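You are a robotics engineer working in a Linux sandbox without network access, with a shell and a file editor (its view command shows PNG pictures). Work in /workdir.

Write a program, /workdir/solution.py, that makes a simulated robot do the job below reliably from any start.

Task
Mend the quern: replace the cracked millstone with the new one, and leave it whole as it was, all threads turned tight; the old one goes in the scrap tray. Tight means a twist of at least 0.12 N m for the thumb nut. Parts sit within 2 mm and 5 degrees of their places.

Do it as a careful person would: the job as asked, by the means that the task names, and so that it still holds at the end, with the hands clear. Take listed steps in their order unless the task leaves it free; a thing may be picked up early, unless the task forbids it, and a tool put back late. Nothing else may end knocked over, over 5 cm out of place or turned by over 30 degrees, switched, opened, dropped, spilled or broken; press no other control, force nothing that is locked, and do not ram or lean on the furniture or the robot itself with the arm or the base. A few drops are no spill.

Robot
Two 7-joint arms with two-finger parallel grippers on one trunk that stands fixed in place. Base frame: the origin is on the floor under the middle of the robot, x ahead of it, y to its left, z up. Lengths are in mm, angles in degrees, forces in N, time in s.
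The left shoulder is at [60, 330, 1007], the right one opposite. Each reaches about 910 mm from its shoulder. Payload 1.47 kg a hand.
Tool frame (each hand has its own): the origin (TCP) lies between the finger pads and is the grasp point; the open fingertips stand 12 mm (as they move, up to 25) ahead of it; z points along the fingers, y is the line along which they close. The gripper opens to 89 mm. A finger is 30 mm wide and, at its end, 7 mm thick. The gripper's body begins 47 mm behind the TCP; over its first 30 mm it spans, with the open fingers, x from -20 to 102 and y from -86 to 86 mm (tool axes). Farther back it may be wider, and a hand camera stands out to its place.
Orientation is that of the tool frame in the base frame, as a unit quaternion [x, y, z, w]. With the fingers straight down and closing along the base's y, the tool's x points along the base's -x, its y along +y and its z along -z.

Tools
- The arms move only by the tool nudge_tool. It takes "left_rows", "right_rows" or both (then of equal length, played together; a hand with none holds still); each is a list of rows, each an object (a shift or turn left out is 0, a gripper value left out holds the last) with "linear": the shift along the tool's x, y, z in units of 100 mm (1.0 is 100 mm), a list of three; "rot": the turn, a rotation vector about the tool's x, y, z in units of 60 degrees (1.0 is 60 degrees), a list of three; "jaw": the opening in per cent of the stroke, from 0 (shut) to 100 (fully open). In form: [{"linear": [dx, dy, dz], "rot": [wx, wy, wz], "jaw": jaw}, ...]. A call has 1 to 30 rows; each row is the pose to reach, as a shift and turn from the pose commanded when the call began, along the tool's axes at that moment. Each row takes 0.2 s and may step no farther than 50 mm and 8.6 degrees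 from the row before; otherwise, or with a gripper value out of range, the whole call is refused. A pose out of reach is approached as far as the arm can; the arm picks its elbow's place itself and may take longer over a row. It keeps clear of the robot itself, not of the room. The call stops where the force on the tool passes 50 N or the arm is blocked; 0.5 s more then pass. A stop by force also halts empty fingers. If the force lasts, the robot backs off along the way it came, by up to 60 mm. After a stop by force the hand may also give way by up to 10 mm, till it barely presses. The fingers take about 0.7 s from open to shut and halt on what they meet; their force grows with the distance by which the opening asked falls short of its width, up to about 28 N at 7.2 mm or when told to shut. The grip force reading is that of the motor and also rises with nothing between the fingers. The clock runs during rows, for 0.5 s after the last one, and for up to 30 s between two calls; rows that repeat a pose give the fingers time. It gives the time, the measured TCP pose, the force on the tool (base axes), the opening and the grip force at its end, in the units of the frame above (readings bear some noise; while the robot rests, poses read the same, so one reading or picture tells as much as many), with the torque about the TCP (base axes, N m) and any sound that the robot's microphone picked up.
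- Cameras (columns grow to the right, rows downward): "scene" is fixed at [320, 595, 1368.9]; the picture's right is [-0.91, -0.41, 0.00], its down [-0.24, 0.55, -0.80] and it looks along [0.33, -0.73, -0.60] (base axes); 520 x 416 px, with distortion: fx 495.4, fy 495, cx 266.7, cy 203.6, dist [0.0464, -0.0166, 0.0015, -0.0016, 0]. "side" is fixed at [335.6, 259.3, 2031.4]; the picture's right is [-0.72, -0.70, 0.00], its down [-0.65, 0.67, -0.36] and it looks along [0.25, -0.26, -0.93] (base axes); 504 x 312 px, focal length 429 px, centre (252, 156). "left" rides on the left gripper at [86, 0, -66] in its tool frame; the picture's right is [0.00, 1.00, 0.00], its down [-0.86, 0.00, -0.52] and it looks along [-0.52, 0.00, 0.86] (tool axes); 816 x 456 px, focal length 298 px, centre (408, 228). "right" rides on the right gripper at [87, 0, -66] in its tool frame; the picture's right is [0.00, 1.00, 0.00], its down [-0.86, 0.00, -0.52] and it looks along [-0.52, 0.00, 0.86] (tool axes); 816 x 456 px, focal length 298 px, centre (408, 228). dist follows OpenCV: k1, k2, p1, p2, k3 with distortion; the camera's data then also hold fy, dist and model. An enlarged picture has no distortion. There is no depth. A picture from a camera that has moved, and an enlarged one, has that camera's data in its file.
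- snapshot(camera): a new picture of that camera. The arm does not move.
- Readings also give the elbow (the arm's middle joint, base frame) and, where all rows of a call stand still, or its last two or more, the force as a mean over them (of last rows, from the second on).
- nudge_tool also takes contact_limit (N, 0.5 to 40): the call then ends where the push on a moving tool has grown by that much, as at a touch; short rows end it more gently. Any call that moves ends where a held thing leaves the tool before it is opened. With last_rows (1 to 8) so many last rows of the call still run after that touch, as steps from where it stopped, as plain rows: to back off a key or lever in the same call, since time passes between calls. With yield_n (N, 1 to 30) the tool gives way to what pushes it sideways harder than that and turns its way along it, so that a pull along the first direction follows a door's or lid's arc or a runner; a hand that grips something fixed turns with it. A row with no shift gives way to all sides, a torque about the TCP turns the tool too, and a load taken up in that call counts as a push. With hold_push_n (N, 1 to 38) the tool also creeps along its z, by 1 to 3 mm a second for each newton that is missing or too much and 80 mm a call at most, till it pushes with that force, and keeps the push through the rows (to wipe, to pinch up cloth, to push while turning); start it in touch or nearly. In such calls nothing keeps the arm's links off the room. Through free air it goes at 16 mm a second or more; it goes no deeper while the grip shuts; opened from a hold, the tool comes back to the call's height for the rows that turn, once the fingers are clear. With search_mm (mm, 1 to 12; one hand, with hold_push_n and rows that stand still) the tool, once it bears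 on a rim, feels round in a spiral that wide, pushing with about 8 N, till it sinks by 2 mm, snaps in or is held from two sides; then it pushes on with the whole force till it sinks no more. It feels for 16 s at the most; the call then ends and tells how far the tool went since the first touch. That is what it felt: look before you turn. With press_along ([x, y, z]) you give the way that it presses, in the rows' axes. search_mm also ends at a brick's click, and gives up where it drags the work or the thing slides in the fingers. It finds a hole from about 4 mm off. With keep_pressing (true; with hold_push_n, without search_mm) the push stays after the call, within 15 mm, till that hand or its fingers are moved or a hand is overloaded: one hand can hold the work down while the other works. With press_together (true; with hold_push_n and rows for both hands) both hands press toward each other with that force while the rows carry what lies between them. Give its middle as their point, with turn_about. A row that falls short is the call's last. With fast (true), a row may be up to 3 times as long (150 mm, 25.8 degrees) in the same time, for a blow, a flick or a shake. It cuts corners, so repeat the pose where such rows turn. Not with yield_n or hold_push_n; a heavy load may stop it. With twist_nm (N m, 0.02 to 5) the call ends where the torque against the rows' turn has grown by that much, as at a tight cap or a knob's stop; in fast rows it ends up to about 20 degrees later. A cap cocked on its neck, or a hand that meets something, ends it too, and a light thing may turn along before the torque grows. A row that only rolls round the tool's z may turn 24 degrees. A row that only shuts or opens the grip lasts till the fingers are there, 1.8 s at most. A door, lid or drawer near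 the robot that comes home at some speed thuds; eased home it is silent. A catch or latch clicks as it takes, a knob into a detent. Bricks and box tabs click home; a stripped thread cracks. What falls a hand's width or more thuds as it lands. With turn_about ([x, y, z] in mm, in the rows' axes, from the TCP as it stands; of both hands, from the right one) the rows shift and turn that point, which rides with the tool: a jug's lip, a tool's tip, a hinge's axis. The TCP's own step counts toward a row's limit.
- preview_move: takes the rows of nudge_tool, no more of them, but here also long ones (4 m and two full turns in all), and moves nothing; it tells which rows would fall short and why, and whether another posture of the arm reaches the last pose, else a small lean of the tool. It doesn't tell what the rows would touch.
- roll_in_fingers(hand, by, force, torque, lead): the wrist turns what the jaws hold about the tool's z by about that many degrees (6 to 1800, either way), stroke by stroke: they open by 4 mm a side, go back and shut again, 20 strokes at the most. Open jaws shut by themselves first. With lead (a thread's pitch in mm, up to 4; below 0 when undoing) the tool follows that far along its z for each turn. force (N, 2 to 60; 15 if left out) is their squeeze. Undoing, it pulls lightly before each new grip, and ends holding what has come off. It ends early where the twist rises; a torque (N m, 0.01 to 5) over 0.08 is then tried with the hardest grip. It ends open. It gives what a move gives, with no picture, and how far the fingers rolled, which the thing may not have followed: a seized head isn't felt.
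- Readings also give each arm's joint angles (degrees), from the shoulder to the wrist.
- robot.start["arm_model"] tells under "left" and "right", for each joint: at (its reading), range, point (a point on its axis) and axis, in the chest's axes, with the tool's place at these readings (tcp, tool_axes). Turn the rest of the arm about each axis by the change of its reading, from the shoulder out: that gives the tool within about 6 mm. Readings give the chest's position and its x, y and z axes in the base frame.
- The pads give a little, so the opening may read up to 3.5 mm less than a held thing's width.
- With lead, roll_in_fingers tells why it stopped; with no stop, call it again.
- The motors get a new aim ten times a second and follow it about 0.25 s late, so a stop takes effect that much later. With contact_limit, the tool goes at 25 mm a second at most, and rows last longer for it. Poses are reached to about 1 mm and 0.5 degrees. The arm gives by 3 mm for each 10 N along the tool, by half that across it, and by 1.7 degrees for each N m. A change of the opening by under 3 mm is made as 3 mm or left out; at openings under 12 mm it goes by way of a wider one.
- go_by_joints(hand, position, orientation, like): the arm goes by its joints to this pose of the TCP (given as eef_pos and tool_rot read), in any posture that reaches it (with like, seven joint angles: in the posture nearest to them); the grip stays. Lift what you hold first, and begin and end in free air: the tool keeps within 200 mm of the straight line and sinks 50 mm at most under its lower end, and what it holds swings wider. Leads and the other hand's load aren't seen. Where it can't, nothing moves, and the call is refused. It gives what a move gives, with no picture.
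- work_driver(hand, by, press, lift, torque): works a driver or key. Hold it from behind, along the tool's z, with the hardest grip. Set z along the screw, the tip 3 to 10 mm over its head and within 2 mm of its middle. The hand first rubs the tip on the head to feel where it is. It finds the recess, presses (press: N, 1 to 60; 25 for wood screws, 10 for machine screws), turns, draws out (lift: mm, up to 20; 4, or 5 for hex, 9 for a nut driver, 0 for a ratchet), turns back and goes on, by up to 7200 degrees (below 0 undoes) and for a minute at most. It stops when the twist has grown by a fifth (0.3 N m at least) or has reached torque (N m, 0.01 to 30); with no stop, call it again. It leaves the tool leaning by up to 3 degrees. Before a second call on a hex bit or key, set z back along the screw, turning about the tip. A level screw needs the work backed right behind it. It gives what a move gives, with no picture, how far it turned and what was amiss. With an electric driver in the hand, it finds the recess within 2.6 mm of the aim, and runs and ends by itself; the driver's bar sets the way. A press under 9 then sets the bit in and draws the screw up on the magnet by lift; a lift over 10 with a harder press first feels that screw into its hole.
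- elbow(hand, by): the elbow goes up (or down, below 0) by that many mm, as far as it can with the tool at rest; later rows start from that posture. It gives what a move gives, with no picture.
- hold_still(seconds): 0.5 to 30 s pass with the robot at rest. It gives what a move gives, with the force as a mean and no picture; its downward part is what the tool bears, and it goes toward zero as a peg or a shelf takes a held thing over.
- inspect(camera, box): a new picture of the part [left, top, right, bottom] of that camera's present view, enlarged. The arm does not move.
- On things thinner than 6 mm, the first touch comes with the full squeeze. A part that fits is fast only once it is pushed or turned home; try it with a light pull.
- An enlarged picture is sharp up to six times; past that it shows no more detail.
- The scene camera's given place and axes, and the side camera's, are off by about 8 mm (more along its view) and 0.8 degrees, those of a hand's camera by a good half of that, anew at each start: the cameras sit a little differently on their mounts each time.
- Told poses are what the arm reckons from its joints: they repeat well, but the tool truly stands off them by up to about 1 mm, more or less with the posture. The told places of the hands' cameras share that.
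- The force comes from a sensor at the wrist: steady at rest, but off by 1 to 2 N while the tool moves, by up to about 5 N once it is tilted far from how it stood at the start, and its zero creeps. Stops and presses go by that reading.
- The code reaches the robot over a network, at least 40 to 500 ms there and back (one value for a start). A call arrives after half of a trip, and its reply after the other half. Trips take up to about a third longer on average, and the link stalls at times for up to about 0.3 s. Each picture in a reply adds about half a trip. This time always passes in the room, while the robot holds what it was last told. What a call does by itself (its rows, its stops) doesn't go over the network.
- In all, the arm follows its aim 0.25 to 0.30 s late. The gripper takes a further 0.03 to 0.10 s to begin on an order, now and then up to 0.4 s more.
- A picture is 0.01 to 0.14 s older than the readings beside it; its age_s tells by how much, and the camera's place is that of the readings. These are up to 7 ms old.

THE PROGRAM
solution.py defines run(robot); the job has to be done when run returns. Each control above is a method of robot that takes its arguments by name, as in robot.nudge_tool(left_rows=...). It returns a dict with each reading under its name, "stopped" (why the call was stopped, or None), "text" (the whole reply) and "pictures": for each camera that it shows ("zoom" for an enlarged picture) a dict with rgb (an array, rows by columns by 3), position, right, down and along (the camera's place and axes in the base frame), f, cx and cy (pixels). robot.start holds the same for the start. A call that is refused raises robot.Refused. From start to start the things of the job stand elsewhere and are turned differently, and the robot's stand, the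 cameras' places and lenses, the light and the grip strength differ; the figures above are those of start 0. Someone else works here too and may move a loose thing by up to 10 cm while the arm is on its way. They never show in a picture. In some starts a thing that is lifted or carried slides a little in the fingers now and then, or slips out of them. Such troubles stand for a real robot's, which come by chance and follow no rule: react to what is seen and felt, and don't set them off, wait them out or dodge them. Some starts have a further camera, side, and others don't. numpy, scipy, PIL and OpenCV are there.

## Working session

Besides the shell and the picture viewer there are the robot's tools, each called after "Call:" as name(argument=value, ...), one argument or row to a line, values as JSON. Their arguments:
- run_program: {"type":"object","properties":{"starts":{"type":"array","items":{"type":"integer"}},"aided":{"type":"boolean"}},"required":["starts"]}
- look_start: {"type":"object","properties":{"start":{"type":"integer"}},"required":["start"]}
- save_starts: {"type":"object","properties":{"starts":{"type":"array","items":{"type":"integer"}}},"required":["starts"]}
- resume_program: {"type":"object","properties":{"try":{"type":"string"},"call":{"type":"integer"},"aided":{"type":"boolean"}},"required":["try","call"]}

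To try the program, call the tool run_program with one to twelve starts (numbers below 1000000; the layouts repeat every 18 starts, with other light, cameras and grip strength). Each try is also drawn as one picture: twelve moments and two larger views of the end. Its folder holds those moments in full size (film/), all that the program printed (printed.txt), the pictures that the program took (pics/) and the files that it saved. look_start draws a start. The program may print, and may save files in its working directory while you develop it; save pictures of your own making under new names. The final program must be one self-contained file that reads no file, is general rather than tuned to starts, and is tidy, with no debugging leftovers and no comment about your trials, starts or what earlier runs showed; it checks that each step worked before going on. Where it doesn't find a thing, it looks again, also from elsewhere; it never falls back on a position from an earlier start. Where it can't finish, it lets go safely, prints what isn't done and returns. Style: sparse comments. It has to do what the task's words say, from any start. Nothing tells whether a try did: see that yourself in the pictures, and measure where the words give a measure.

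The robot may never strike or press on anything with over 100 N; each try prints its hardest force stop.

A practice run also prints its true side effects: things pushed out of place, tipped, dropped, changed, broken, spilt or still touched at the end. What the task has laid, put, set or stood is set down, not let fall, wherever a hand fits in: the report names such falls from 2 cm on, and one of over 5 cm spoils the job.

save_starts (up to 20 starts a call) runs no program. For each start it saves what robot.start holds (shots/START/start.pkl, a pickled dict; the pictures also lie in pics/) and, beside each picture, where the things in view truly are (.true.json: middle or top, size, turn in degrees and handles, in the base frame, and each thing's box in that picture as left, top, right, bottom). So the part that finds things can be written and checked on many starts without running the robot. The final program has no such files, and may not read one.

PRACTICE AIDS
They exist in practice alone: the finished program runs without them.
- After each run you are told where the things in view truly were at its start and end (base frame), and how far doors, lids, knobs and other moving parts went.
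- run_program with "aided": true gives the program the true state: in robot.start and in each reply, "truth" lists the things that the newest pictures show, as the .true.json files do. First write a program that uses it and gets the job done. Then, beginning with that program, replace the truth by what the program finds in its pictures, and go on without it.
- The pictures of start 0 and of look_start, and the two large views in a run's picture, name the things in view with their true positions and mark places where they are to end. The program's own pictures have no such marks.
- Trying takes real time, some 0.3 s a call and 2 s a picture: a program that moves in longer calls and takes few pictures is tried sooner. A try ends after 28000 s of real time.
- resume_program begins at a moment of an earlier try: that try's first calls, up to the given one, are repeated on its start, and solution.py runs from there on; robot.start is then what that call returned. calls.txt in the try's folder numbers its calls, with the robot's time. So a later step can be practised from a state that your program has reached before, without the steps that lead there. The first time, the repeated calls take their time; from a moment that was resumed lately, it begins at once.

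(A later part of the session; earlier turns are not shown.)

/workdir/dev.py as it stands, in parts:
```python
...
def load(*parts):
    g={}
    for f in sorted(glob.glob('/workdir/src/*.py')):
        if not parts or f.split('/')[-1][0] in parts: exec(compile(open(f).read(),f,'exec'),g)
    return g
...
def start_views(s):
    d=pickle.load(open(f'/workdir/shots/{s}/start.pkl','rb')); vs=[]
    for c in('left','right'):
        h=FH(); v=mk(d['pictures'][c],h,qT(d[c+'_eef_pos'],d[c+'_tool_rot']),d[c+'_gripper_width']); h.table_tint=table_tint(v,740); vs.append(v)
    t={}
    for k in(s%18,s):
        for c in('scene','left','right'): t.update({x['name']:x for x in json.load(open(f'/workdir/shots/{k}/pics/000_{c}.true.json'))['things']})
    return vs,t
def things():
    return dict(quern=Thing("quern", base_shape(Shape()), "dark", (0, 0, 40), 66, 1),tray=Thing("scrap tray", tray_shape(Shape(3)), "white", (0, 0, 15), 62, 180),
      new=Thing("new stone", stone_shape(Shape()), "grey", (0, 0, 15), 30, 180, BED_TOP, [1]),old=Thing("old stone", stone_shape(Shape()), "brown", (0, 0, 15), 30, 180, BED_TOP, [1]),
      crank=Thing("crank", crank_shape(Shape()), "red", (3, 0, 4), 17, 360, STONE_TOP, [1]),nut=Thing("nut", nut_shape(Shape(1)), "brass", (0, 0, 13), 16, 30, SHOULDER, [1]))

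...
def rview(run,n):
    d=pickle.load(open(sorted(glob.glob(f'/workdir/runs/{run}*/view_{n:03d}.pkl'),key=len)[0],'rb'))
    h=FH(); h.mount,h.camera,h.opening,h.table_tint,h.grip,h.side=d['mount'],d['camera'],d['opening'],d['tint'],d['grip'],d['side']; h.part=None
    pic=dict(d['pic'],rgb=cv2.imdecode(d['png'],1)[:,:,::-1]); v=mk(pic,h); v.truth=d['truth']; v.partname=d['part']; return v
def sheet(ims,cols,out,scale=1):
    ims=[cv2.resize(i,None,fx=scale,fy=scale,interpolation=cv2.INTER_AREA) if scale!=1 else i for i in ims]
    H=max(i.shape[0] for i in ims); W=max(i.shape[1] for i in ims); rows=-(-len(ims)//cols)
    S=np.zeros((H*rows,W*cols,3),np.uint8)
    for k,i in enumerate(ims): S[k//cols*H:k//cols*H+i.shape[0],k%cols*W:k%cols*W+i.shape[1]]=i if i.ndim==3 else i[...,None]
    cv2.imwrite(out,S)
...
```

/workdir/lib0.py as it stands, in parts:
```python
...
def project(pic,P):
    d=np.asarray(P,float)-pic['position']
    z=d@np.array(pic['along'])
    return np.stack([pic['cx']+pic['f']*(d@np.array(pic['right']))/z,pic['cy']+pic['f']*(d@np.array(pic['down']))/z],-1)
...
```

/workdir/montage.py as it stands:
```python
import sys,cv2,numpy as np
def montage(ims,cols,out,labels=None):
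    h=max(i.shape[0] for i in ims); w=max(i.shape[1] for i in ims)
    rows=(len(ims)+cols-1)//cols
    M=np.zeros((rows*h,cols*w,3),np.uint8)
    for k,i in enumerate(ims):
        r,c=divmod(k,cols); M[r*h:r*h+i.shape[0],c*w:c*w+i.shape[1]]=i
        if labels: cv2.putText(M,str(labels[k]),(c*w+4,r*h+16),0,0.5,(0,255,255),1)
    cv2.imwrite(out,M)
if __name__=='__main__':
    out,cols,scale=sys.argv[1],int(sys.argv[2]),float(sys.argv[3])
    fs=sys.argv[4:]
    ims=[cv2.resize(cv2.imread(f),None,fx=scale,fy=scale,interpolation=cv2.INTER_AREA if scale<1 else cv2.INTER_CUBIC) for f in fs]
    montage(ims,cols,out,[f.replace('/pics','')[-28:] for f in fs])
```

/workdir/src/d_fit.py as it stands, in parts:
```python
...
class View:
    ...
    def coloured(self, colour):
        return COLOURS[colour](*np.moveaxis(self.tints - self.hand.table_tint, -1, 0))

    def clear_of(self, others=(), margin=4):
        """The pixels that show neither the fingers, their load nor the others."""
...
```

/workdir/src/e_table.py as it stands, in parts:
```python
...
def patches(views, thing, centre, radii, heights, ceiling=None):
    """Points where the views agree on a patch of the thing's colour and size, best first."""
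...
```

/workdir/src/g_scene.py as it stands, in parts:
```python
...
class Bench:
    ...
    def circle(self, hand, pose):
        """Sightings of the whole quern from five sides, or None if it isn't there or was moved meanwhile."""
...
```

View /workdir/v/a.png

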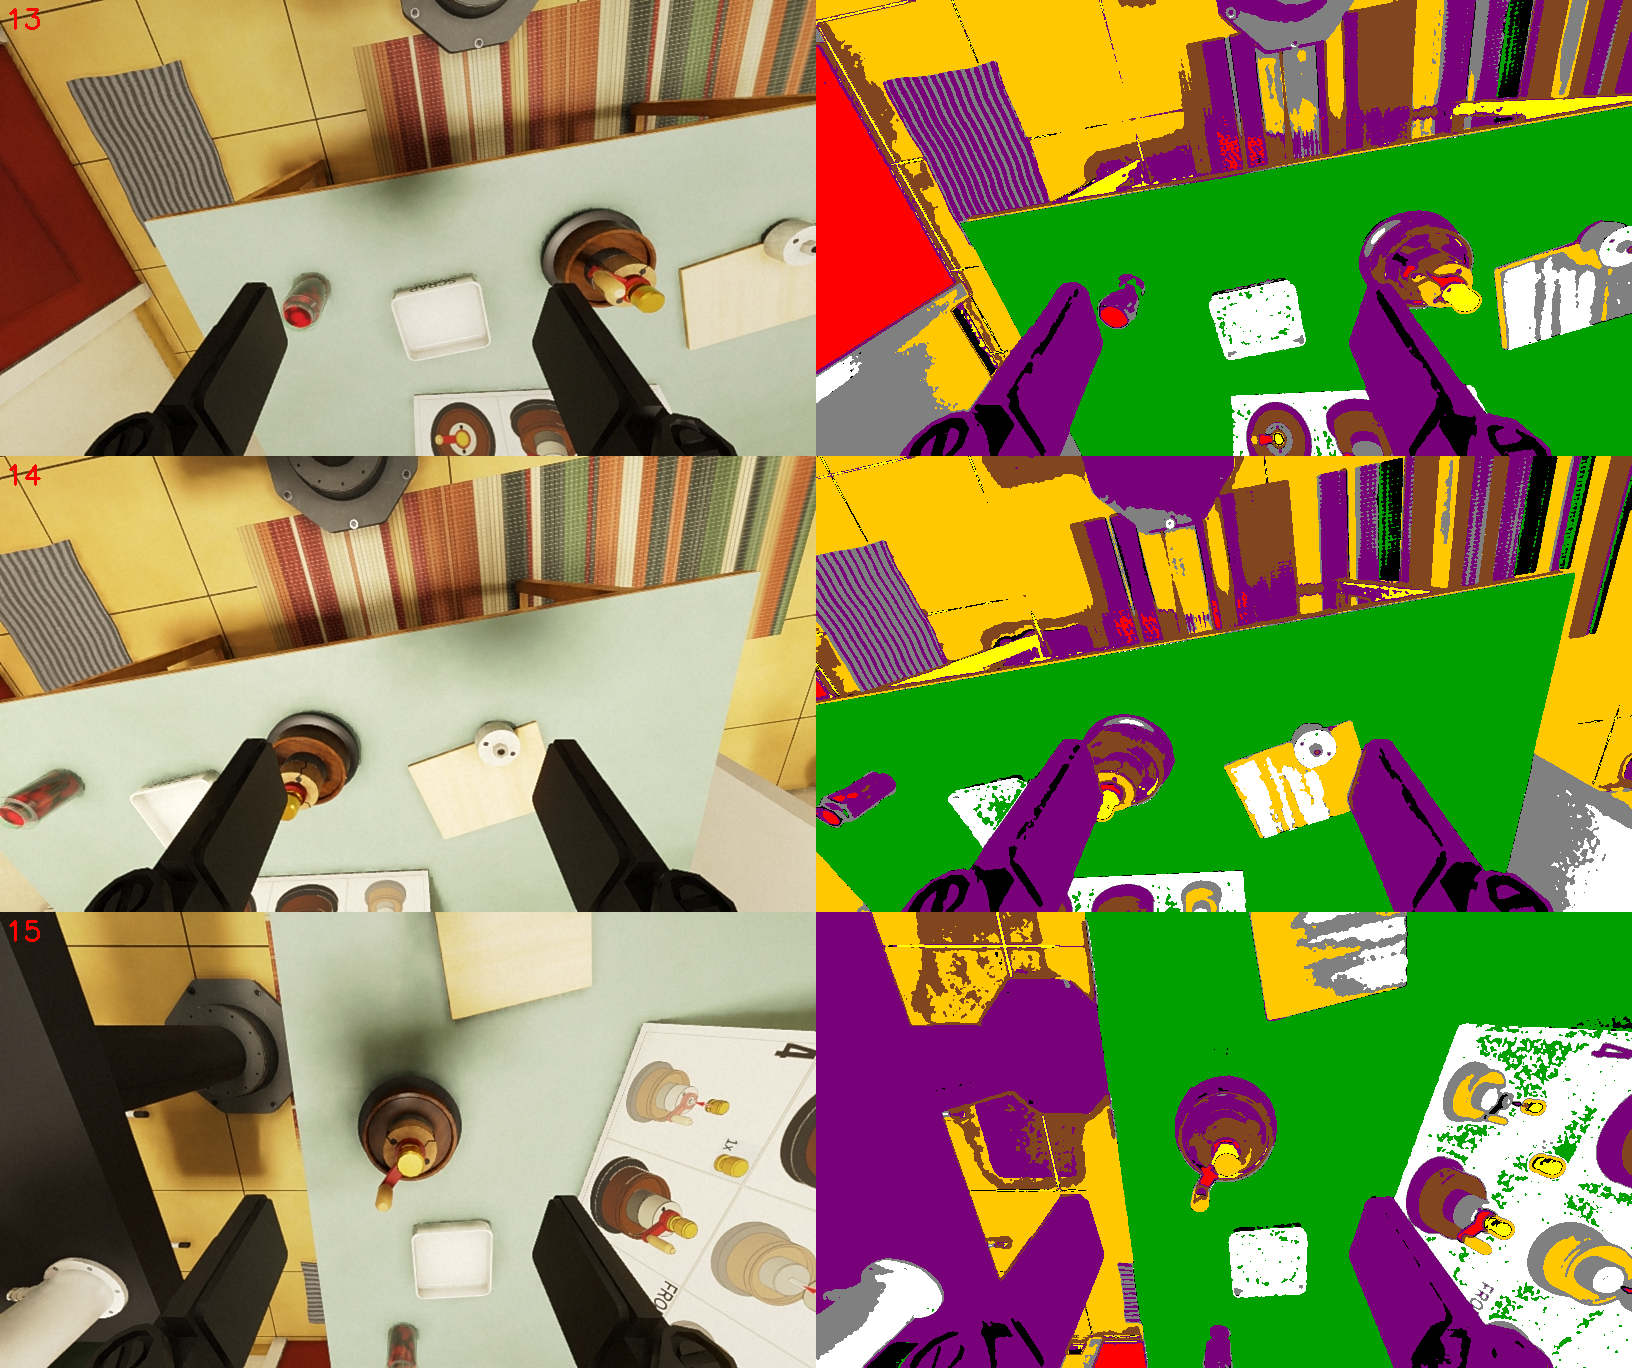

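```bash
cd /workdir; cat dev.py; cat src/d_fit.py; cat src/a_geom.py | sed -n '1,200p'
```

```text
import pickle,glob,json,time,sys
def load(*parts):
    g={}
    for f in sorted(glob.glob('/workdir/src/*.py')):
        if not parts or f.split('/')[-1][0] in parts: exec(compile(open(f).read(),f,'exec'),g)
    return g
G=load()
globals().update({k:v for k,v in G.items() if not k.startswith('__')})
from montage import montage
REL=np.eye(4); REL[:3]=np.array([[0,1,0],[-.8552,0,-.5182],[-.5182,0,.8552],[86,0,-66]]).T
class FH:
    def __init__(s,m=np.zeros(6),w=88.7,tint=(-.08,-.17,5.18)): s.mount=shift(*m[:3])@turn(*m[3:]); s.camera=REL; s.part=None; s.opening=w; s.table_tint=np.array(tint)
def mk(pic,h,T=None,w=None):
    if T is not None: h.camera=inverse(T)@camera_pose(pic)
    if w is not None: h.opening=w
    v=View(pic,h); v.rgb=np.ascontiguousarray(pic['rgb']); return v
def qT(p,q):
    T=np.eye(4); T[:3,:3]=Rotation.from_quat(q).as_matrix(); T[:3,3]=p; return T
def pview(path,h):
    d=pickle.load(open(path,'rb')); v=mk(d['pic'],h,qT(d['p'],d['q']),d['w']); v.truth=d.get('truth'); return v
def jview(path,h,w=None):
    p=json.load(open(path+'.json')); p['rgb']=cv2.imread(path+'.png')[:,:,::-1]; return mk(p,h,None,w)
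def draw(view,items,others=(),scale=1,im=None):
    im=cv2.resize(view.rgb[:,:,::-1],None,fx=scale,fy=scale,interpolation=cv2.INTER_CUBIC) if im is None else im
    for shape,pose in items:
        pts,n=view.outline(shape,pose,others)
        for u in view.project(pts,pose): cv2.circle(im,tuple(np.round(((u+.5)*scale-.5)*16).astype(int)),14,(255,255,0),-1,cv2.LINE_AA,4)
    return im
def ps(T): return '(%.1f %.1f %.1f yaw %.1f tilt %.1f)'%(*T[:3,3],yaw_of(T),tilt_of(T)) if T is not None else 'None'
def ms(h): return np.r_[h.mount[:3,3],rotation_vector(h.mount)].round(2)
SHOTS=list(range(18))+list(range(100,118))
def start_views(s):
    d=pickle.load(open(f'/workdir/shots/{s}/start.pkl','rb')); vs=[]
    for c in('left','right'):
        h=FH(); v=mk(d['pictures'][c],h,qT(d[c+'_eef_pos'],d[c+'_tool_rot']),d[c+'_gripper_width']); h.table_tint=table_tint(v,740); vs.append(v)
    t={}
    for k in(s%18,s):
        for c in('scene','left','right'): t.update({x['name']:x for x in json.load(open(f'/workdir/shots/{k}/pics/000_{c}.true.json'))['things']})
    return vs,t
def things():
    return dict(quern=Thing("quern", base_shape(Shape()), "dark", (0, 0, 40), 66, 1),tray=Thing("scrap tray", tray_shape(Shape(3)), "white", (0, 0, 15), 62, 180),
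      new=Thing("new stone", stone_shape(Shape()), "grey", (0, 0, 15), 30, 180, BED_TOP, [1]),old=Thing("old stone", stone_shape(Shape()), "brown", (0, 0, 15), 30, 180, BED_TOP, [1]),
      crank=Thing("crank", crank_shape(Shape()), "red", (3, 0, 4), 17, 360, STONE_TOP, [1]),nut=Thing("nut", nut_shape(Shape(1)), "brass", (0, 0, 13), 16, 30, SHOULDER, [1]))

import zlib
def rview(run,n):
    d=pickle.load(open(sorted(glob.glob(f'/workdir/runs/{run}*/view_{n:03d}.pkl'),key=len)[0],'rb'))
    h=FH(); h.mount,h.camera,h.opening,h.table_tint,h.grip,h.side=d['mount'],d['camera'],d['opening'],d['tint'],d['grip'],d['side']; h.part=None
    pic=dict(d['pic'],rgb=cv2.imdecode(d['png'],1)[:,:,::-1]); v=mk(pic,h); v.truth=d['truth']; v.partname=d['part']; return v
def sheet(ims,cols,out,scale=1):
    ims=[cv2.resize(i,None,fx=scale,fy=scale,interpolation=cv2.INTER_AREA) if scale!=1 else i for i in ims]
    H=max(i.shape[0] for i in ims); W=max(i.shape[1] for i in ims); rows=-(-len(ims)//cols)
    S=np.zeros((H*rows,W*cols,3),np.uint8)
    for k,i in enumerate(ims): S[k//cols*H:k//cols*H+i.shape[0],k%cols*W:k%cols*W+i.shape[1]]=i if i.ndim==3 else i[...,None]
    cv2.imwrite(out,S)
def label(im,t): cv2.putText(im,str(t),(5,28),0,0.9,(0,0,255),2); return im
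PAL=dict(table=(0,160,0),board=(0,200,255),grey=(128,128,128),white=(255,255,255),dark=(120,0,120),brown=(30,70,130),brass=(0,255,255),red=(0,0,255))
def classes(v):
    im=np.zeros(v.rgb.shape,np.uint8)
    for c,p in PAL.items(): im[v.coloured(c)]=p
    return im
def rstate(path):
    return pickle.loads(zlib.decompress(open(glob.glob(path)[0],'rb').read()))
# ---------------------------------------------------------------- pictures and model fitting

def camera_pose(picture):
    pose = np.eye(4)
    pose[:3] = np.array([picture[key] for key in ("right", "down", "along", "position")]).T
    return pose


class View:
    """A hand camera's picture, with the hand's pose and opening at the time."""

    def __init__(self, picture, hand):
        self.hand, self.told = hand, camera_pose(picture)
        self.f, self.centre = picture["f"], np.array([picture["cx"], picture["cy"]]) - 0.5
        self.tool = self.told @ inverse(hand.camera)
        self.fingers = finger_shape(hand.opening), self.tool
        self.load = [(hand.part.shape, self.tool @ hand.grip)] if hand.part else []
        rgb = np.ascontiguousarray(picture["rgb"], np.float32)
        self.image = cv2.GaussianBlur(np.log(rgb + 25), (0, 0), 1.0)
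        red, green, blue = cv2.split(cv2.GaussianBlur(np.log(rgb + 8), (0, 0), 1.0))
        self.tints = np.dstack([red - green, blue - green, green])

    @property
    def camera(self):
        return self.told @ self.hand.mount

    def project(self, points, pose=np.eye(4)):
        local = apply(inverse(self.camera) @ pose, points)
        return self.centre + self.f * local[..., :2] / np.maximum(local[..., 2:], 1.0)

    def inside(self, pixels, margin=3):
        return ((pixels > margin) & (pixels < np.array(self.image.shape[1::-1]) - 1 - margin)).all(-1)

    def hidden(self, points, others=()):
        hidden = ~self.inside(self.project(points))
        for shape, pose in [self.fingers, *others]:
            back = inverse(pose)
            hidden |= shape.hides(apply(back, points), apply(back, self.camera[:3, 3]))
        return hidden

    def outline(self, shape, pose, others=()):
        """The model's edge points that this view shows, and their normals in the picture."""
        edges = shape.edges[shape.seen_edges(apply(inverse(pose), self.camera[:3, 3]))]
        edges = edges[~self.hidden(apply(pose, edges[:, 0]), others)]
        points = edges[:, 0]
        along = unit(self.project(points + 0.1 * edges[:, 1], pose) - self.project(points, pose))
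        return points, along[:, ::-1] * [1, -1]

    def coloured(self, colour):
        return COLOURS[colour](*np.moveaxis(self.tints - self.hand.table_tint, -1, 0))

    def clear_of(self, others=(), margin=4):
        """The pixels that show neither the fingers, their load nor the others."""
        mask = np.ones(self.image.shape[:2], np.uint8)
        for shape, pose in [self.fingers, *self.load, *others]:
            for corners in shape.corners:
                hull = cv2.convexHull(np.clip(self.project(corners, pose), -9999, 9999).astype(np.int32))
                cv2.fillConvexPoly(mask, hull, 0)
                cv2.polylines(mask, [hull], True, 0, 2 * (20 if shape is self.fingers[0] else margin))
        mask[[0, -1]], mask[:, [0, -1]] = 0, 0
        return mask > 0

    def pixels_per_mm(self, pose):
        return self.f / np.linalg.norm(pose[:3, 3] - self.camera[:3, 3])


def sample(image, pixels):
    grid = np.asarray(pixels, np.float32).reshape(-1, np.shape(pixels)[-2], 2)
    values = cv2.remap(image, grid, None, cv2.INTER_LINEAR, borderMode=cv2.BORDER_REPLICATE)
    return values.reshape(np.shape(pixels)[:-1] + image.shape[2:])


def nearest_edges(view, pixels, normals, reach):
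    """Offset along each normal to the likeliest edge, and how clear that edge is (0 to 1)."""
    reach = max(reach, 2.5)
    steps = np.arange(-np.ceil(reach) - 2, np.ceil(reach) + 3)
    line = pixels[:, None] + steps[:, None] * normals[:, None]
    along = (normals[:, ::-1] * [1, -1])[:, None] * 1.5
    profile = sum(sample(view.image, line + k * along) for k in (-1, 0, 1)) / 3
    strength = np.linalg.norm(profile[:, 2:] - profile[:, :-2], axis=2)
    before, here, after = strength[:, :-2], strength[:, 1:-1], strength[:, 2:]
    clear = here ** 2 / (here ** 2 + 0.09 ** 2) * ((here >= before) & (here >= after))
    best = np.argmax(clear * here ** 0.25 * np.exp(-(steps[2:-2] / reach) ** 2 * 1.5), 1)
    rows = np.arange(len(best))
    a, b, c = before[rows, best], here[rows, best], after[rows, best]
    return steps[2:-2][best] + np.clip((a - c) / (2 * (a - 2 * b + c) - 1e-9), -0.5, 0.5), clear[rows, best]


def agreement(views, shape, pose, others=(), slack=0.4):
    """For each of the model's edge points in view, how well the picture confirms it (0 to 1)."""
    good = [np.zeros(1)]
    for view in views:
        points, normals = view.outline(shape, pose, others)
        if len(points) > 10:
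            width = max(slack * view.pixels_per_mm(pose), 1.0)
            offset, clear = nearest_edges(view, view.project(points, pose), normals, 2 * width)
            good.append(clear * np.exp(-(offset / width) ** 2 / 2))
    return np.concatenate(good)


def match(*arguments):
    return agreement(*arguments).mean()


def fit(views, shape, place, spread, others=(), reaches=(3, 2, 1.4, 1, 0.7)):
    """Finds the x for which the shape at place(x) lies on the pictures' edges.

    spread is how far each element of x may be off 0; reaches are the search widths in mm.
    """
    spread = np.asarray(spread, float)
    x = np.zeros(len(spread))
    for reach in reaches:
        pose, found = place(x), []
        for view in views:
            points, normals = view.outline(shape, pose, others)
            if len(points) > 10:
                scale, pixels = view.pixels_per_mm(pose), view.project(points, pose)
                offset, clear = nearest_edges(view, pixels, normals, reach * scale)
                found.append((view, points, normals / scale, pixels + offset[:, None] * normals, clear))
        if not found:
            break

        def misses(y):
            at = place(y)
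            return np.concatenate([((v.project(p, at) - q) * n).sum(1) for v, p, n, q, _ in found])

        start, miss = x.copy(), misses(x)
        slopes = np.stack([(misses(x + 0.05 * step) - miss) / 0.05 for step in np.eye(len(x))], 1)
        clear = np.concatenate([entry[4] for entry in found])
        for width in np.array([1, 0.6, 0.4, 0.3, 0.3]) * reach:
            weights = clear / (1 + ((miss + slopes @ (x - start)) / width) ** 2) ** 2 / width ** 2
            normal = slopes.T @ (slopes * weights[:, None]) + np.diag(spread ** -2)
            x = start - np.linalg.solve(normal, slopes.T @ (weights * miss) + start / spread ** 2)
    return place(x)


def edge_field(view, blur):
    """Edge directions as doubled-angle vectors, spread over blur pixels."""
    gx = cv2.Sobel(view.image, cv2.CV_32F, 1, 0, scale=0.25)
    gy = cv2.Sobel(view.image, cv2.CV_32F, 0, 1, scale=0.25)
    xx, yy, xy = (gx * gx).sum(2), (gy * gy).sum(2), (gx * gy).sum(2)
    field = np.dstack([xx - yy, 2 * xy]) / (xx + yy + 0.1 ** 2)[..., None]
    return cv2.GaussianBlur(field, (0, 0), max(blur, 0.6))


def grid(step, *radii):
    """Offsets within these radii along x, y and z."""
    lines = [np.arange(-round(radius / step), round(radius / step) + 1) * float(step) for radius in radii]
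    return np.stack(np.meshgrid(*lines, indexing="ij"), -1).reshape(-1, 3)


def scan(views, shape, poses, offsets, blur, others=(), keep=1):
    """The best of the poses, each moved by the best of the offsets."""
    scores = np.zeros((len(poses), len(offsets)))
    for view in views:
        field = edge_field(view, blur * view.pixels_per_mm(poses[0]))
        for score, pose in zip(scores, poses):
            points, normals = view.outline(shape, pose, others)
            thin = slice(None, None, len(points) // 200 + 1)
            points, (nx, ny) = apply(pose, points[thin]), normals[thin].T
            if len(points) > 10:
                pixels = view.project(points + offsets[:, None])
                seen = (sample(field, pixels) * np.c_[nx * nx - ny * ny, 2 * nx * ny]).sum(2)
                score += (seen * view.inside(pixels)).sum(1) / (len(points) + 20)
    return [shift(*offsets[scores[k].argmax()]) @ poses[k] for k in np.argsort(-scores.max(1))[:keep]]


def refine(views, shape, pose, spread, others=(), middle=np.zeros(3), axes=np.eye(4)):
    """Fits a pose; spread gives the room for shifts along the axes, tilts about them and its own spin."""
    frame = axes.copy()
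    frame[:3, 3] = apply(pose, middle)
    rest = inverse(frame) @ pose
    return fit(views, shape, lambda x: frame @ shift(*x[:3]) @ turn(*x[3:5]) @ rest @ turn(z=x[5]), spread, others)


def spins(pose, period, step=10):
    return [pose @ turn(z=angle) for angle in np.arange(0, period, step)]


def attitudes(thing, tilts):
    for tilt in tilts:
        ways = max(round(22 * np.sin(np.radians(tilt))), 1)
        for way in np.arange(ways) * 360 / ways:
            attitude = turn(z=way) @ turn(y=tilt)
            yield from spins(attitude, thing.period if tilt == 0 or thing.period == 360 else 1, 18 if tilt else 12)


def recognise(views, thing, point, others, floor):
    """The pose of a thing whose middle is near the point, and how well that fits the views."""
    shape, step, found = thing.shape, np.clip(thing.radius / 10, 2.5, 4), []
    loose = 1.0 if thing.grips else 0.01
    spread = [5, 5, 5 * loose, 10 * loose, 10 * loose, 10]
    searches = [((0,), 9), ((90,), 6), ((20, 40, 57, 74), 3), ((106, 123, 140), 3), ((160, 180), 3)]
    for tilts, width in searches[:5 if thing.grips else 1]:
        poses = [shift(*point) @ attitude @ shift(*-thing.middle) for attitude in attitudes(thing, tilts)]
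        offsets = grid(step, width * step, width * step, (1 + width / 3) * step * loose)
        for pose in scan(views, shape, poses, offsets, 0.7 * step, others, keep=5):
            pose = refine(views, shape, pose, spread, others, thing.middle, pose)
            if thing.period < 360:
                pose = scan(views, shape, spins(pose, thing.period, 6), grid(1, 0, 0, 0), 0.8, others)[0]
            pose = refine(views, shape, pose, spread, others, thing.middle, pose)
            found.append((pose, agreement(views, shape, pose, others)))
        pose, good = max(found, key=lambda entry: (entry[1] - 0.3).sum())
        if good.mean() > 0.58 and tilt_of(pose) < 4 and pose[2, 3] < floor + BOARD_TOP + 3:
            break
    return pose, good.mean()


def sight_quern(view, pose):
    """The whole quern's pose as one view shows it, from a rough guess."""
    pose = scan([view], WHOLE_QUERN, [standing(*pose[:3, 3], yaw_of(pose))], grid(4, 40, 40, 28), 2.5)[0]
    pose = refine([view], WHOLE_QUERN, pose, [5, 5, 8, 0.1, 0.1, 0.1])
    pose = scan([view], WHOLE_QUERN, spins(pose, 360, 5), grid(1.5, 3, 3, 3), 1.2)[0]
    for _ in range(2):
        pose = refine([view], WHOLE_QUERN, pose, [5, 5, 8, 1, 1, 5], middle=70 * UP)
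    return pose


def calibrate(hand, sightings, z=None):
    """Finds the camera's true place on the hand from (told camera, quern seen from it); returns the quern."""
    middle = shift(z=70)
    first = sightings[0][0] @ sightings[0][1]
    first = standing(*first[:2, 3], z or first[2, 3], yaw_of(first))
    spread = [30, 30, 0.01 if z else 30, 20, 5, 5, 5, 0.45, 0.45, 0.45]

    def solution(x):
        return shift(*x[:3]) @ first @ turn(z=x[3]), shift(*x[4:7]) @ turn(*x[7:])

    def misses(x):
        quern, mount = solution(x)
        errors = [inverse(quern @ middle) @ told @ mount @ seen @ middle for told, seen in sightings]
        return np.concatenate([x / spread] + [np.r_[e[:3, 3] / 0.6, rotation_vector(e) / 0.4] for e in errors])

    quern, hand.mount = solution(least_squares(misses, np.zeros(10), loss="soft_l1").x)
    return quern


"""Mend the quern: swap its cracked millstone for the new one.

Things are placed by fitting edge models to the hand cameras' pictures. The hand that reaches
the quern works on it; the other one passes on what lies beyond its reach. Units: mm, degrees, N.
"""
from contextlib import suppress
from functools import lru_cache
from itertools import product

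import cv2
import numpy as np
from scipy import ndimage
from scipy.optimize import least_squares
from scipy.spatial.transform import Rotation

cv2.setNumThreads(1)
UP = np.array([0.0, 0.0, 1.0])


class Failed(Exception):
    """The job can't go on."""


    """A step went wrong and has to begin anew."""


class Blocked(Again):
    """Something unforeseen was in the way."""


class OutOfReach(Again):
    """The arm fell short."""


# ---------------------------------------------------------------- poses (4 x 4 matrices)

def shift(x=0.0, y=0.0, z=0.0):
    pose = np.eye(4)
    pose[:3, 3] = x, y, z
    return pose


def turn(x=0.0, y=0.0, z=0.0):
    pose = np.eye(4)
    pose[:3, :3] = cv2.Rodrigues(np.radians([x, y, z]))[0]
    return pose


def inverse(pose):
    return np.linalg.inv(pose)


def apply(pose, points):
    return np.asarray(points) @ pose[:3, :3].T + pose[:3, 3]


def unit(vectors):
    return vectors / np.maximum(np.linalg.norm(vectors, axis=-1, keepdims=True), 1e-9)


def wrap(angle, period=360.0):
    return (angle + period / 2) % period - period / 2


def yaw_of(pose):
    return np.degrees(np.arctan2(-pose[0, 1], pose[1, 1]))


def tilt_of(pose):
    return np.degrees(np.arccos(np.clip(pose[2, 2], -1, 1)))


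def apart(a, b):
    return np.linalg.norm(a[:2, 3] - b[:2, 3])


def raised(pose, by):
    return shift(z=by) @ pose


def rotation_vector(pose):
    return Rotation.from_matrix(pose[:3, :3]).as_rotvec(degrees=True)


def angle_between(a, b):
    return np.linalg.norm(rotation_vector(inverse(a) @ b))


def standing(x, y, z, yaw=0.0):
    return shift(x, y, z) @ turn(z=yaw)


def pointing_down(x, y, z, yaw, pitch=0.0):
    """Tool pose; a positive pitch lifts the camera's side and steepens its view."""
    return standing(x, y, z, yaw) @ turn(y=pitch) @ turn(y=180)
```

```bash
cd /workdir; ls runs; cat > t306.py <<'E'
from dev import *
run=sys.argv[1]; ns=[int(n) for n in sys.argv[2:]]
vs=[rview(run,n) for n in ns]; T=things()
P=patches(vs,T['new'],(600,0),(320,700),739.4+np.arange(5,60,10))
print(np.round(P[:20]))
ims=[]
for v in vs:
    im=np.ascontiguousarray(v.rgb[:,:,::-1]).copy()
    u=v.project(np.array([[625,224,764.]]))[0]; print(u)
    g=(v.coloured('grey')&v.clear_of()).astype(np.uint8)*255
    cv2.circle(im,tuple(u.astype(int)),4,(0,0,255),1)
    ims+=[im,g]
    x,y=u.astype(int)
    if 0<x<800 and 0<y<450:
        print((v.tints-v.hand.table_tint)[y-12:y+13:6,x-12:x+13:6].round(2).reshape(-1,3).tolist(), v.rgb[y-12,x], v.hand.table_tint)
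sheet(ims,2,'v/a.png')
E
python3 t306.py 030_start306 13 14 15
```

```text
002_start0
003_start0
004_start0
005_start1
005_start2
006_start1
006_start2
008_start0
009_start3
010_start1
010_start15
010_start22
010_start29
010_start3
010_start8
011_start15
011_start22
011_start29
011_start3
011_start32
011_start41
012_start1
012_start13
012_start15
012_start17
012_start2
012_start22
012_start32
012_start6
013_start10
013_start11
013_start12
013_start3
013_start4
013_start5
013_start7
013_start9
014_start201
014_start203
014_start205
014_start206
014_start207
014_start209
014_start214
014_start216
015_start206
016_start217
016_start218
016_start220
016_start222
016_start224
016_start226
016_start228
016_start234
017_start217
018_start18
018_start19
018_start20
018_start24
018_start26
018_start31
018_start34
018_start50
019_start18
020_start18
021_start18
022_start18
023_start18
024_start240
024_start241
024_start242
024_start243
024_start244
024_start245
024_start246
024_start247
025_start243
026_start248
026_start249
026_start250
026_start251
026_start252
026_start253
026_start254
026_start255
027_start255
028_start21
028_start27
028_start40
029_start27
030_start300
030_start301
030_start302
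030_start303
030_start304
030_start305
030_start306
030_start307
f0_0
f0_2
f10_0
f10_2
f11_0
f11_2
f12_0
f12_2
f12_5
f13_0
f13_2
f14_0
f14_1
f14_2
f15_0
f15_2
f16_0
f17_0
f1_0
f1_1
f1_2
f2_0
f2_2
f3_0
f3_2
f4_0
f4_2
f5_0
f5_2
f6_0
f6_2
f7_0
f7_2
f8_0
f8_1
f8_2
f9_0
f9_2
f9_3
[[ 765.  142.  754.]
 [ 742.  548.  774.]
 [ 412.  412.  784.]
 [ 922. -135.  794.]
 [ 922.    8.  744.]
 [ 322. -502.  794.]
 [ 712.  210.  784.]
 [ 330.  278.  764.]
 [ 420. -578.  784.]
 [ 412. -510.  774.]
 [ 322. -578.  784.]
 [ 322. -218.  794.]
 [ 615.  218.  754.]
 [ 600. -488.  774.]
 [ 398. -202.  794.]
 [ 428. -345.  744.]
 [ 922. -262.  754.]
 [ 548. -698.  794.]
 [ 435.   98.  754.]
 [ 278.   52.  764.]]
[802.33075511 242.88231816]
[498.66475372 288.23575494]
[[0.09000000357627869, -0.10999999940395355, -0.23000000417232513], [0.05000000074505806, -0.009999999776482582, 0.009999999776482582], [0.05000000074505806, 0.03999999910593033, 0.11999999731779099], [0.03999999910593033, 0.03999999910593033, 0.12999999523162842], [0.05000000074505806, 0.0, 0.029999999329447746], [0.03999999910593033, 0.03999999910593033, 0.11999999731779099], [0.03999999910593033, 0.05000000074505806, 0.11999999731779099], [0.03999999910593033, 0.03999999910593033, 0.10999999940395355], [0.03999999910593033, 0.03999999910593033, 0.10999999940395355], [0.03999999910593033, 0.03999999910593033, 0.10999999940395355], [0.1599999964237213, -0.10000000149011612, -0.6800000071525574], [0.05000000074505806, 0.03999999910593033, 0.10000000149011612], [0.09000000357627869, -0.05999999865889549, -0.14000000059604645], [0.07000000029802322, -0.019999999552965164, -0.019999999552965164], [0.03999999910593033, 0.03999999910593033, 0.10999999940395355], [0.05000000074505806, 0.03999999910593033, 0.10000000149011612], [0.05999999865889549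, 0.0, 0.029999999329447746], [0.15000000596046448, -0.17000000178813934, -0.5699999928474426], [0.15000000596046448, -0.14000000059604645, -0.46000000834465027], [0.05999999865889549, 0.029999999329447746, 0.07999999821186066], [0.03999999910593033, 0.05000000074505806, 0.10999999940395355], [0.03999999910593033, 0.029999999329447746, 0.10999999940395355], [0.07999999821186066, -0.029999999329447746, -0.05000000074505806], [0.05999999865889549, 0.0, 0.029999999329447746], [0.05000000074505806, 0.029999999329447746, 0.05000000074505806]] [247 241 226] [-0.02493304 -0.10744637  5.403865  ]
[434.28150942 -46.32020023]
```

View /workdir/v/a.png

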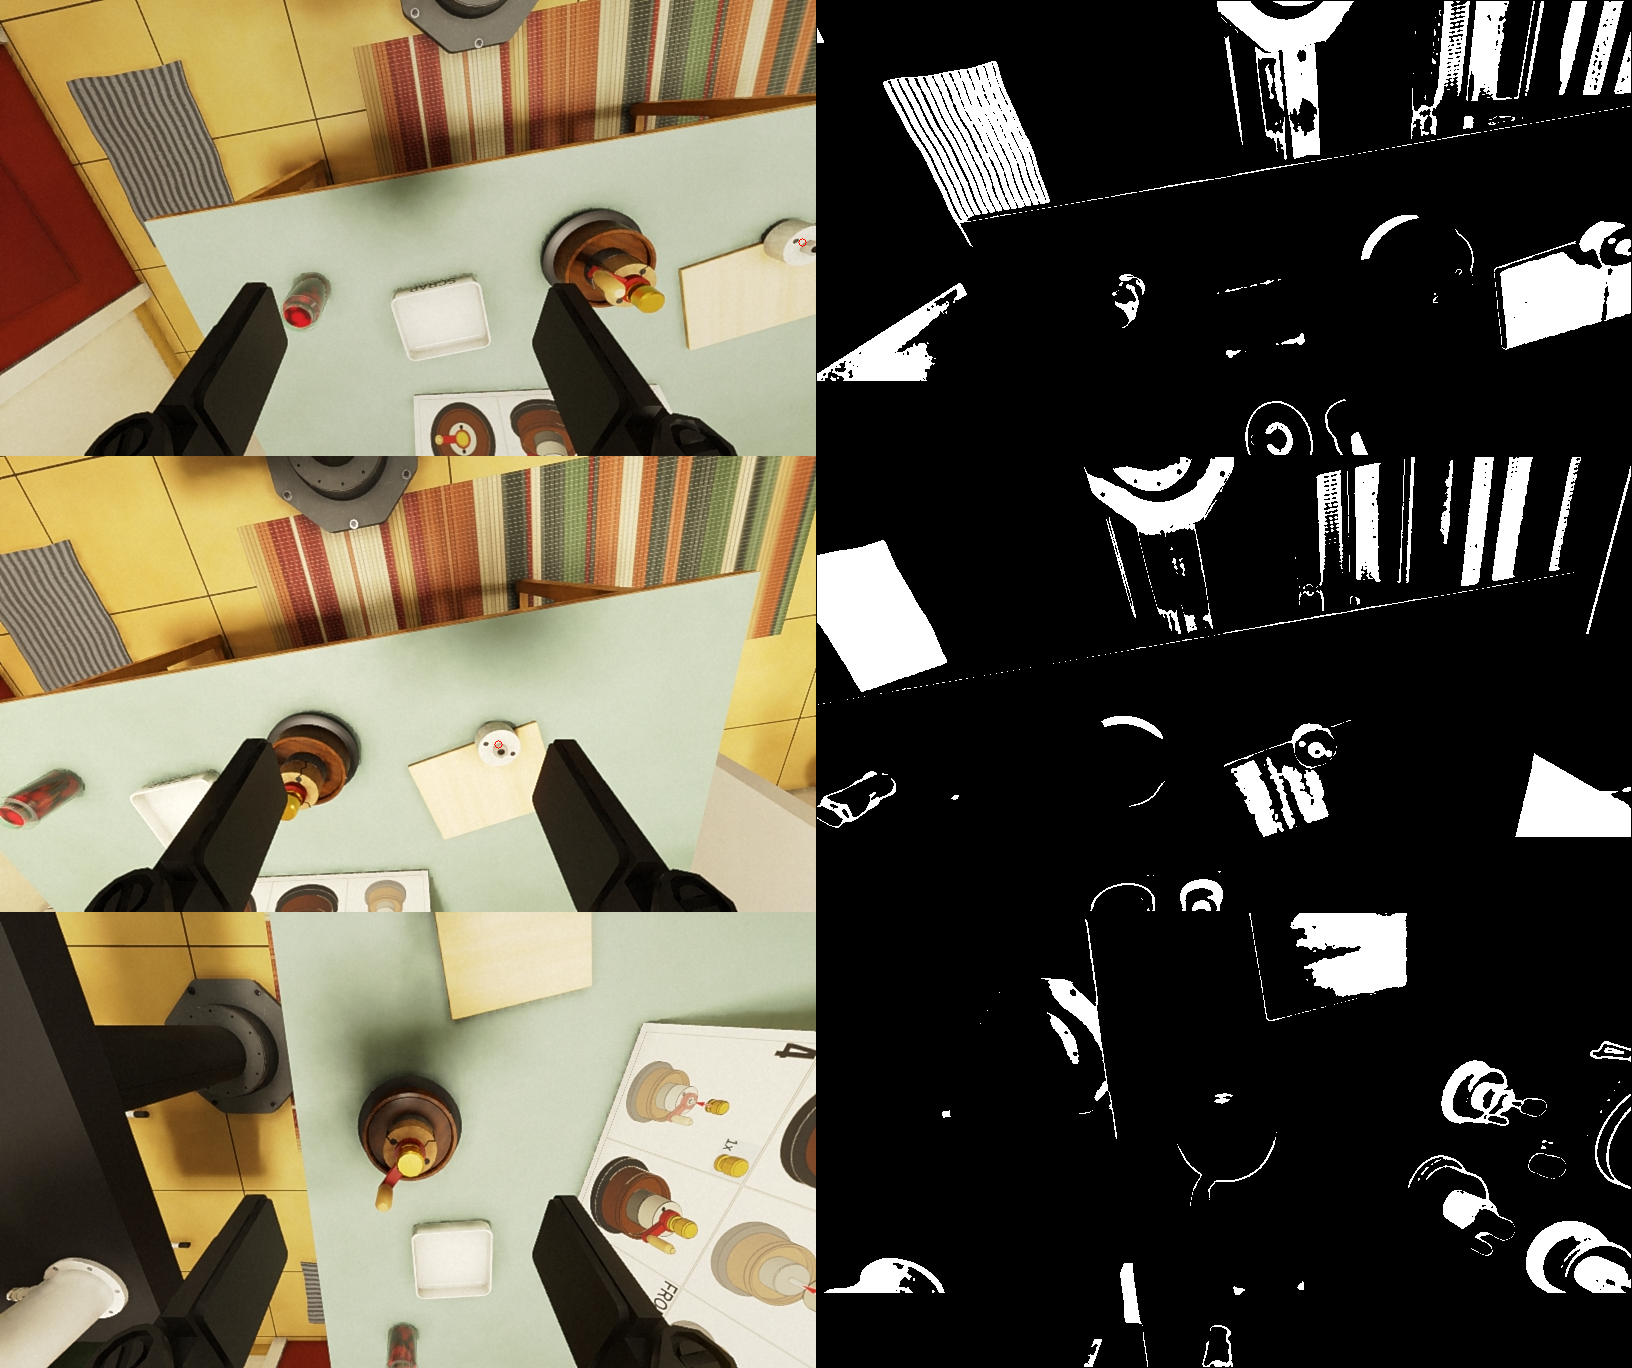

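```bash
cd /workdir; python3 - <<'E'
from dev import *
vs,t=start_views(0)
for k,x in t.items(): print(k,{a:b for a,b in x.items() if a!='name'})
import os
for r in sorted(glob.glob('runs/0*')):
    if os.path.exists(r+'/view_015.pkl') and os.path.exists(r+'/view_001.pkl'):
        d=[pickle.load(open(r+f'/view_{n:03d}.pkl','rb')) for n in (5,10)]
        print(r[5:], int(r.split('start')[1])%18, *[f"{x['side']} {np.round(x['tint'],2)}" for x in d])
E
```

```text
spice quern {'centre': [602.0, -42.0, 794.0], 'size': [136.0, 136.0, 109.0], 'yaw': -123.0, 'tilt': 0, 'foot_top_z': [740.0, 849.0], 'box': [467, 200, 559, 285]}
new millstone {'centre': [625.0, 224.0, 764.0], 'size': [58.0, 58.0, 32.0], 'yaw': -32.0, 'tilt': 0, 'foot_top_z': [748.0, 780.0], 'box': [652, 235, 703, 273]}
quern crank {'centre': [590.0, -60.0, 851.0], 'size': [72.0, 34.0, 43.0], 'yaw': -123.0, 'tilt': 1, 'foot_top_z': [829.0, 873.0], 'box': [494, 252, 543, 285]}
thumb nut {'centre': [602.0, -42.0, 851.0], 'size': [28.0, 28.0, 24.0], 'yaw': -123.0, 'tilt': 0, 'foot_top_z': [839.0, 863.0], 'box': [520, 270, 546, 297]}
cracked millstone {'centre': [602.0, -42.0, 822.0], 'size': [58.0, 58.0, 32.0], 'yaw': -123.0, 'tilt': 0, 'foot_top_z': [806.0, 838.0], 'box': [506, 245, 550, 289]}
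quern scrap {'top': [669.0, -261.0, 744.0], 'size': [124.0, 114.0], 'yaw': -86.0}
scrap tray {'centre': [669.0, -261.0, 753.0], 'size': [130.0, 120.0, 26.0], 'yaw': -86.0, 'tilt': 0, 'foot_top_z': [740.0, 766.0], 'box': [328, 240, 415, 307]}
cherry jar {'centre': [590.0, -440.0, 777.0], 'size': [56.0, 56.0, 74.0], 'yaw': -103.0, 'tilt': 0, 'foot_top_z': [740.0, 814.0], 'box': [218, 218, 275, 272]}
009_start3 3 right [-0.06 -0.15  5.24] left [-0.05 -0.16  5.26]
010_start1 1 right [-0.07 -0.08  5.19] left [-0.09 -0.1   5.35]
010_start15 15 right [-0.11 -0.18  5.07] left [-0.14 -0.18  5.21]
010_start22 4 right [-0.07 -0.17  5.27] left [-0.03 -0.2   5.14]
010_start29 11 right [-0.07 -0.15  5.29] left [-0.07 -0.12  5.3 ]
010_start3 3 right [-0.06 -0.15  5.24] left [-0.05 -0.16  5.26]
010_start8 8 right [-0.08 -0.18  5.16] left [-0.11 -0.16  5.08]
011_start15 15 right [-0.11 -0.18  5.07] left [-0.14 -0.18  5.21]
011_start22 4 right [-0.07 -0.17  5.27] left [-0.03 -0.2   5.14]
011_start29 11 right [-0.07 -0.15  5.29] left [-0.07 -0.12  5.3 ]
011_start3 3 right [-0.06 -0.15  5.24] left [-0.05 -0.16  5.26]
011_start32 14 right [-0.07 -0.16  5.26] left [-0.09 -0.16  5.09]
011_start41 5 right [-0.07 -0.11  5.37] left [-0.04 -0.12  5.37]
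012_start1 1 right [-0.07 -0.08  5.19] left [-0.09 -0.1   5.35]
012_start13 13 right [-0.07 -0.16  5.2 ] left [-0.04 -0.19  5.14]
012_start15 15 right [-0.11 -0.18  5.07] left [-0.14 -0.18  5.21]
012_start17 17 right [-0.08 -0.07  5.13] left [-0.08 -0.1   5.21]
012_start2 2 right [-0.09 -0.16  5.19] left [-0.1  -0.15  5.21]
012_start22 4 right [-0.07 -0.17  5.27] left [-0.03 -0.2   5.14]
012_start32 14 right [-0.07 -0.16  5.26] left [-0.09 -0.16  5.09]
012_start6 6 right [-0.08 -0.16  5.16] left [-0.11 -0.14  5.19]
013_start10 10 right [ 0.  -0.2  5.2] left [-0.11 -0.14  5.1 ]
013_start11 11 right [-0.05 -0.2   5.25] left [-0.07 -0.17  5.17]
013_start12 12 right [-0.08 -0.19  5.19] left [-0.06 -0.19  5.26]
013_start3 3 right [-0.06 -0.15  5.24] left [-0.05 -0.16  5.26]
013_start4 4 right [-0.06 -0.13  5.24] left [-0.07 -0.13  5.32]
013_start5 5 right [-0.05 -0.13  5.41] left [-0.02 -0.11  5.3 ]
013_start7 7 right [-0.06 -0.19  5.14] left [-0.05 -0.19  5.16]
013_start9 9 right [-0.07 -0.22  5.06] left [-0.08 -0.22  5.07]
014_start201 3 right [-0.11 -0.15  5.3 ] left [-0.1  -0.16  5.37]
014_start203 5 right [-0.05 -0.16  5.3 ] left [-0.09 -0.19  5.24]
014_start205 7 right [-0.08 -0.18  5.24] left [-0.09 -0.16  5.25]
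014_start206 8 right [-0.09 -0.15  5.32] left [-0.05 -0.18  5.21]
014_start207 9 right [-0.08 -0.11  5.24] left [-0.05 -0.15  5.3 ]
014_start209 11 right [-0.09 -0.14  5.38] left [-0.07 -0.11  5.34]
014_start214 16 right [-0.07 -0.15  5.27] left [-0.11 -0.12  5.08]
014_start216 0 right [-0.06 -0.19  5.24] left [-0.01 -0.23  5.26]
016_start217 1 right [-0.01 -0.19  5.21] left [-0.09 -0.17  4.99]
016_start218 2 right [-0.08 -0.16  5.12] left [-0.09 -0.13  5.31]
016_start220 4 right [-0.03 -0.1   5.33] left [-0.09 -0.11  5.34]
016_start222 6 right [-0.05 -0.13  5.24] left [-0.06 -0.17  5.18]
016_start224 8 right [-0.03 -0.23  5.25] left [-0.09 -0.19  5.16]
016_start226 10 right [-0.07 -0.19  5.09] left [-0.07 -0.2   5.06]
016_start228 12 right [-0.11 -0.17  5.13] left [-0.07 -0.16  5.24]
016_start234 0 right [-0.06 -0.08  5.31] left [-0.07 -0.1   5.31]
017_start217 1 right [-0.01 -0.19  5.21] right [-0.01 -0.19  5.21]
018_start18 0 right [-0.09 -0.18  5.35] left [-0.08 -0.19  5.28]
018_start19 1 right [-0.08 -0.14  5.26] left [-0.06 -0.15  5.21]
018_start20 2 right [-0.06 -0.17  5.07] left [-0.07 -0.16  5.01]
018_start24 6 right [-0.08 -0.12  5.23] left [-0.12 -0.11  5.2 ]
018_start26 8 right [-0.09 -0.11  5.29] left [-0.06 -0.13  5.23]
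018_start31 13 right [-0.11 -0.13  5.13] left [-0.1  -0.13  5.16]
018_start34 16 right [-0.07 -0.15  5.26] left [-0.09 -0.14  5.08]
018_start50 14 right [-0.04 -0.16  5.28] left [-0.1  -0.13  5.27]
028_start21 3 right [-0.08 -0.13  5.24] left [-0.05 -0.17  5.02]
028_start27 9 right [-0.08 -0.17  5.21] left [-0.04 -0.15  5.36]
028_start40 4 right [-0.01 -0.12  5.34] left [-0.05 -0.12  5.26]
030_start300 12 right [-0.1  -0.11  5.34] left [-0.03 -0.13  5.25]
030_start301 13 right [-0.09 -0.19  5.18] left [-0.11 -0.17  5.17]
030_start302 14 right [-0.09 -0.15  5.28] left [-0.08 -0.16  5.21]
030_start303 15 right [-0.   -0.2   5.04] left [-0.12 -0.14  5.31]
030_start304 16 right [-0.06 -0.09  5.33] left [-0.07 -0.16  5.17]
030_start305 17 right [-0.03 -0.1   5.3 ] left [-0.03 -0.15  5.34]
030_start306 0 right [-0.02 -0.11  5.4 ] left [-0.07 -0.08  5.41]
030_start307 1 right [-0.05 -0.18  5.14] left [-0.12 -0.16  5.16]
```

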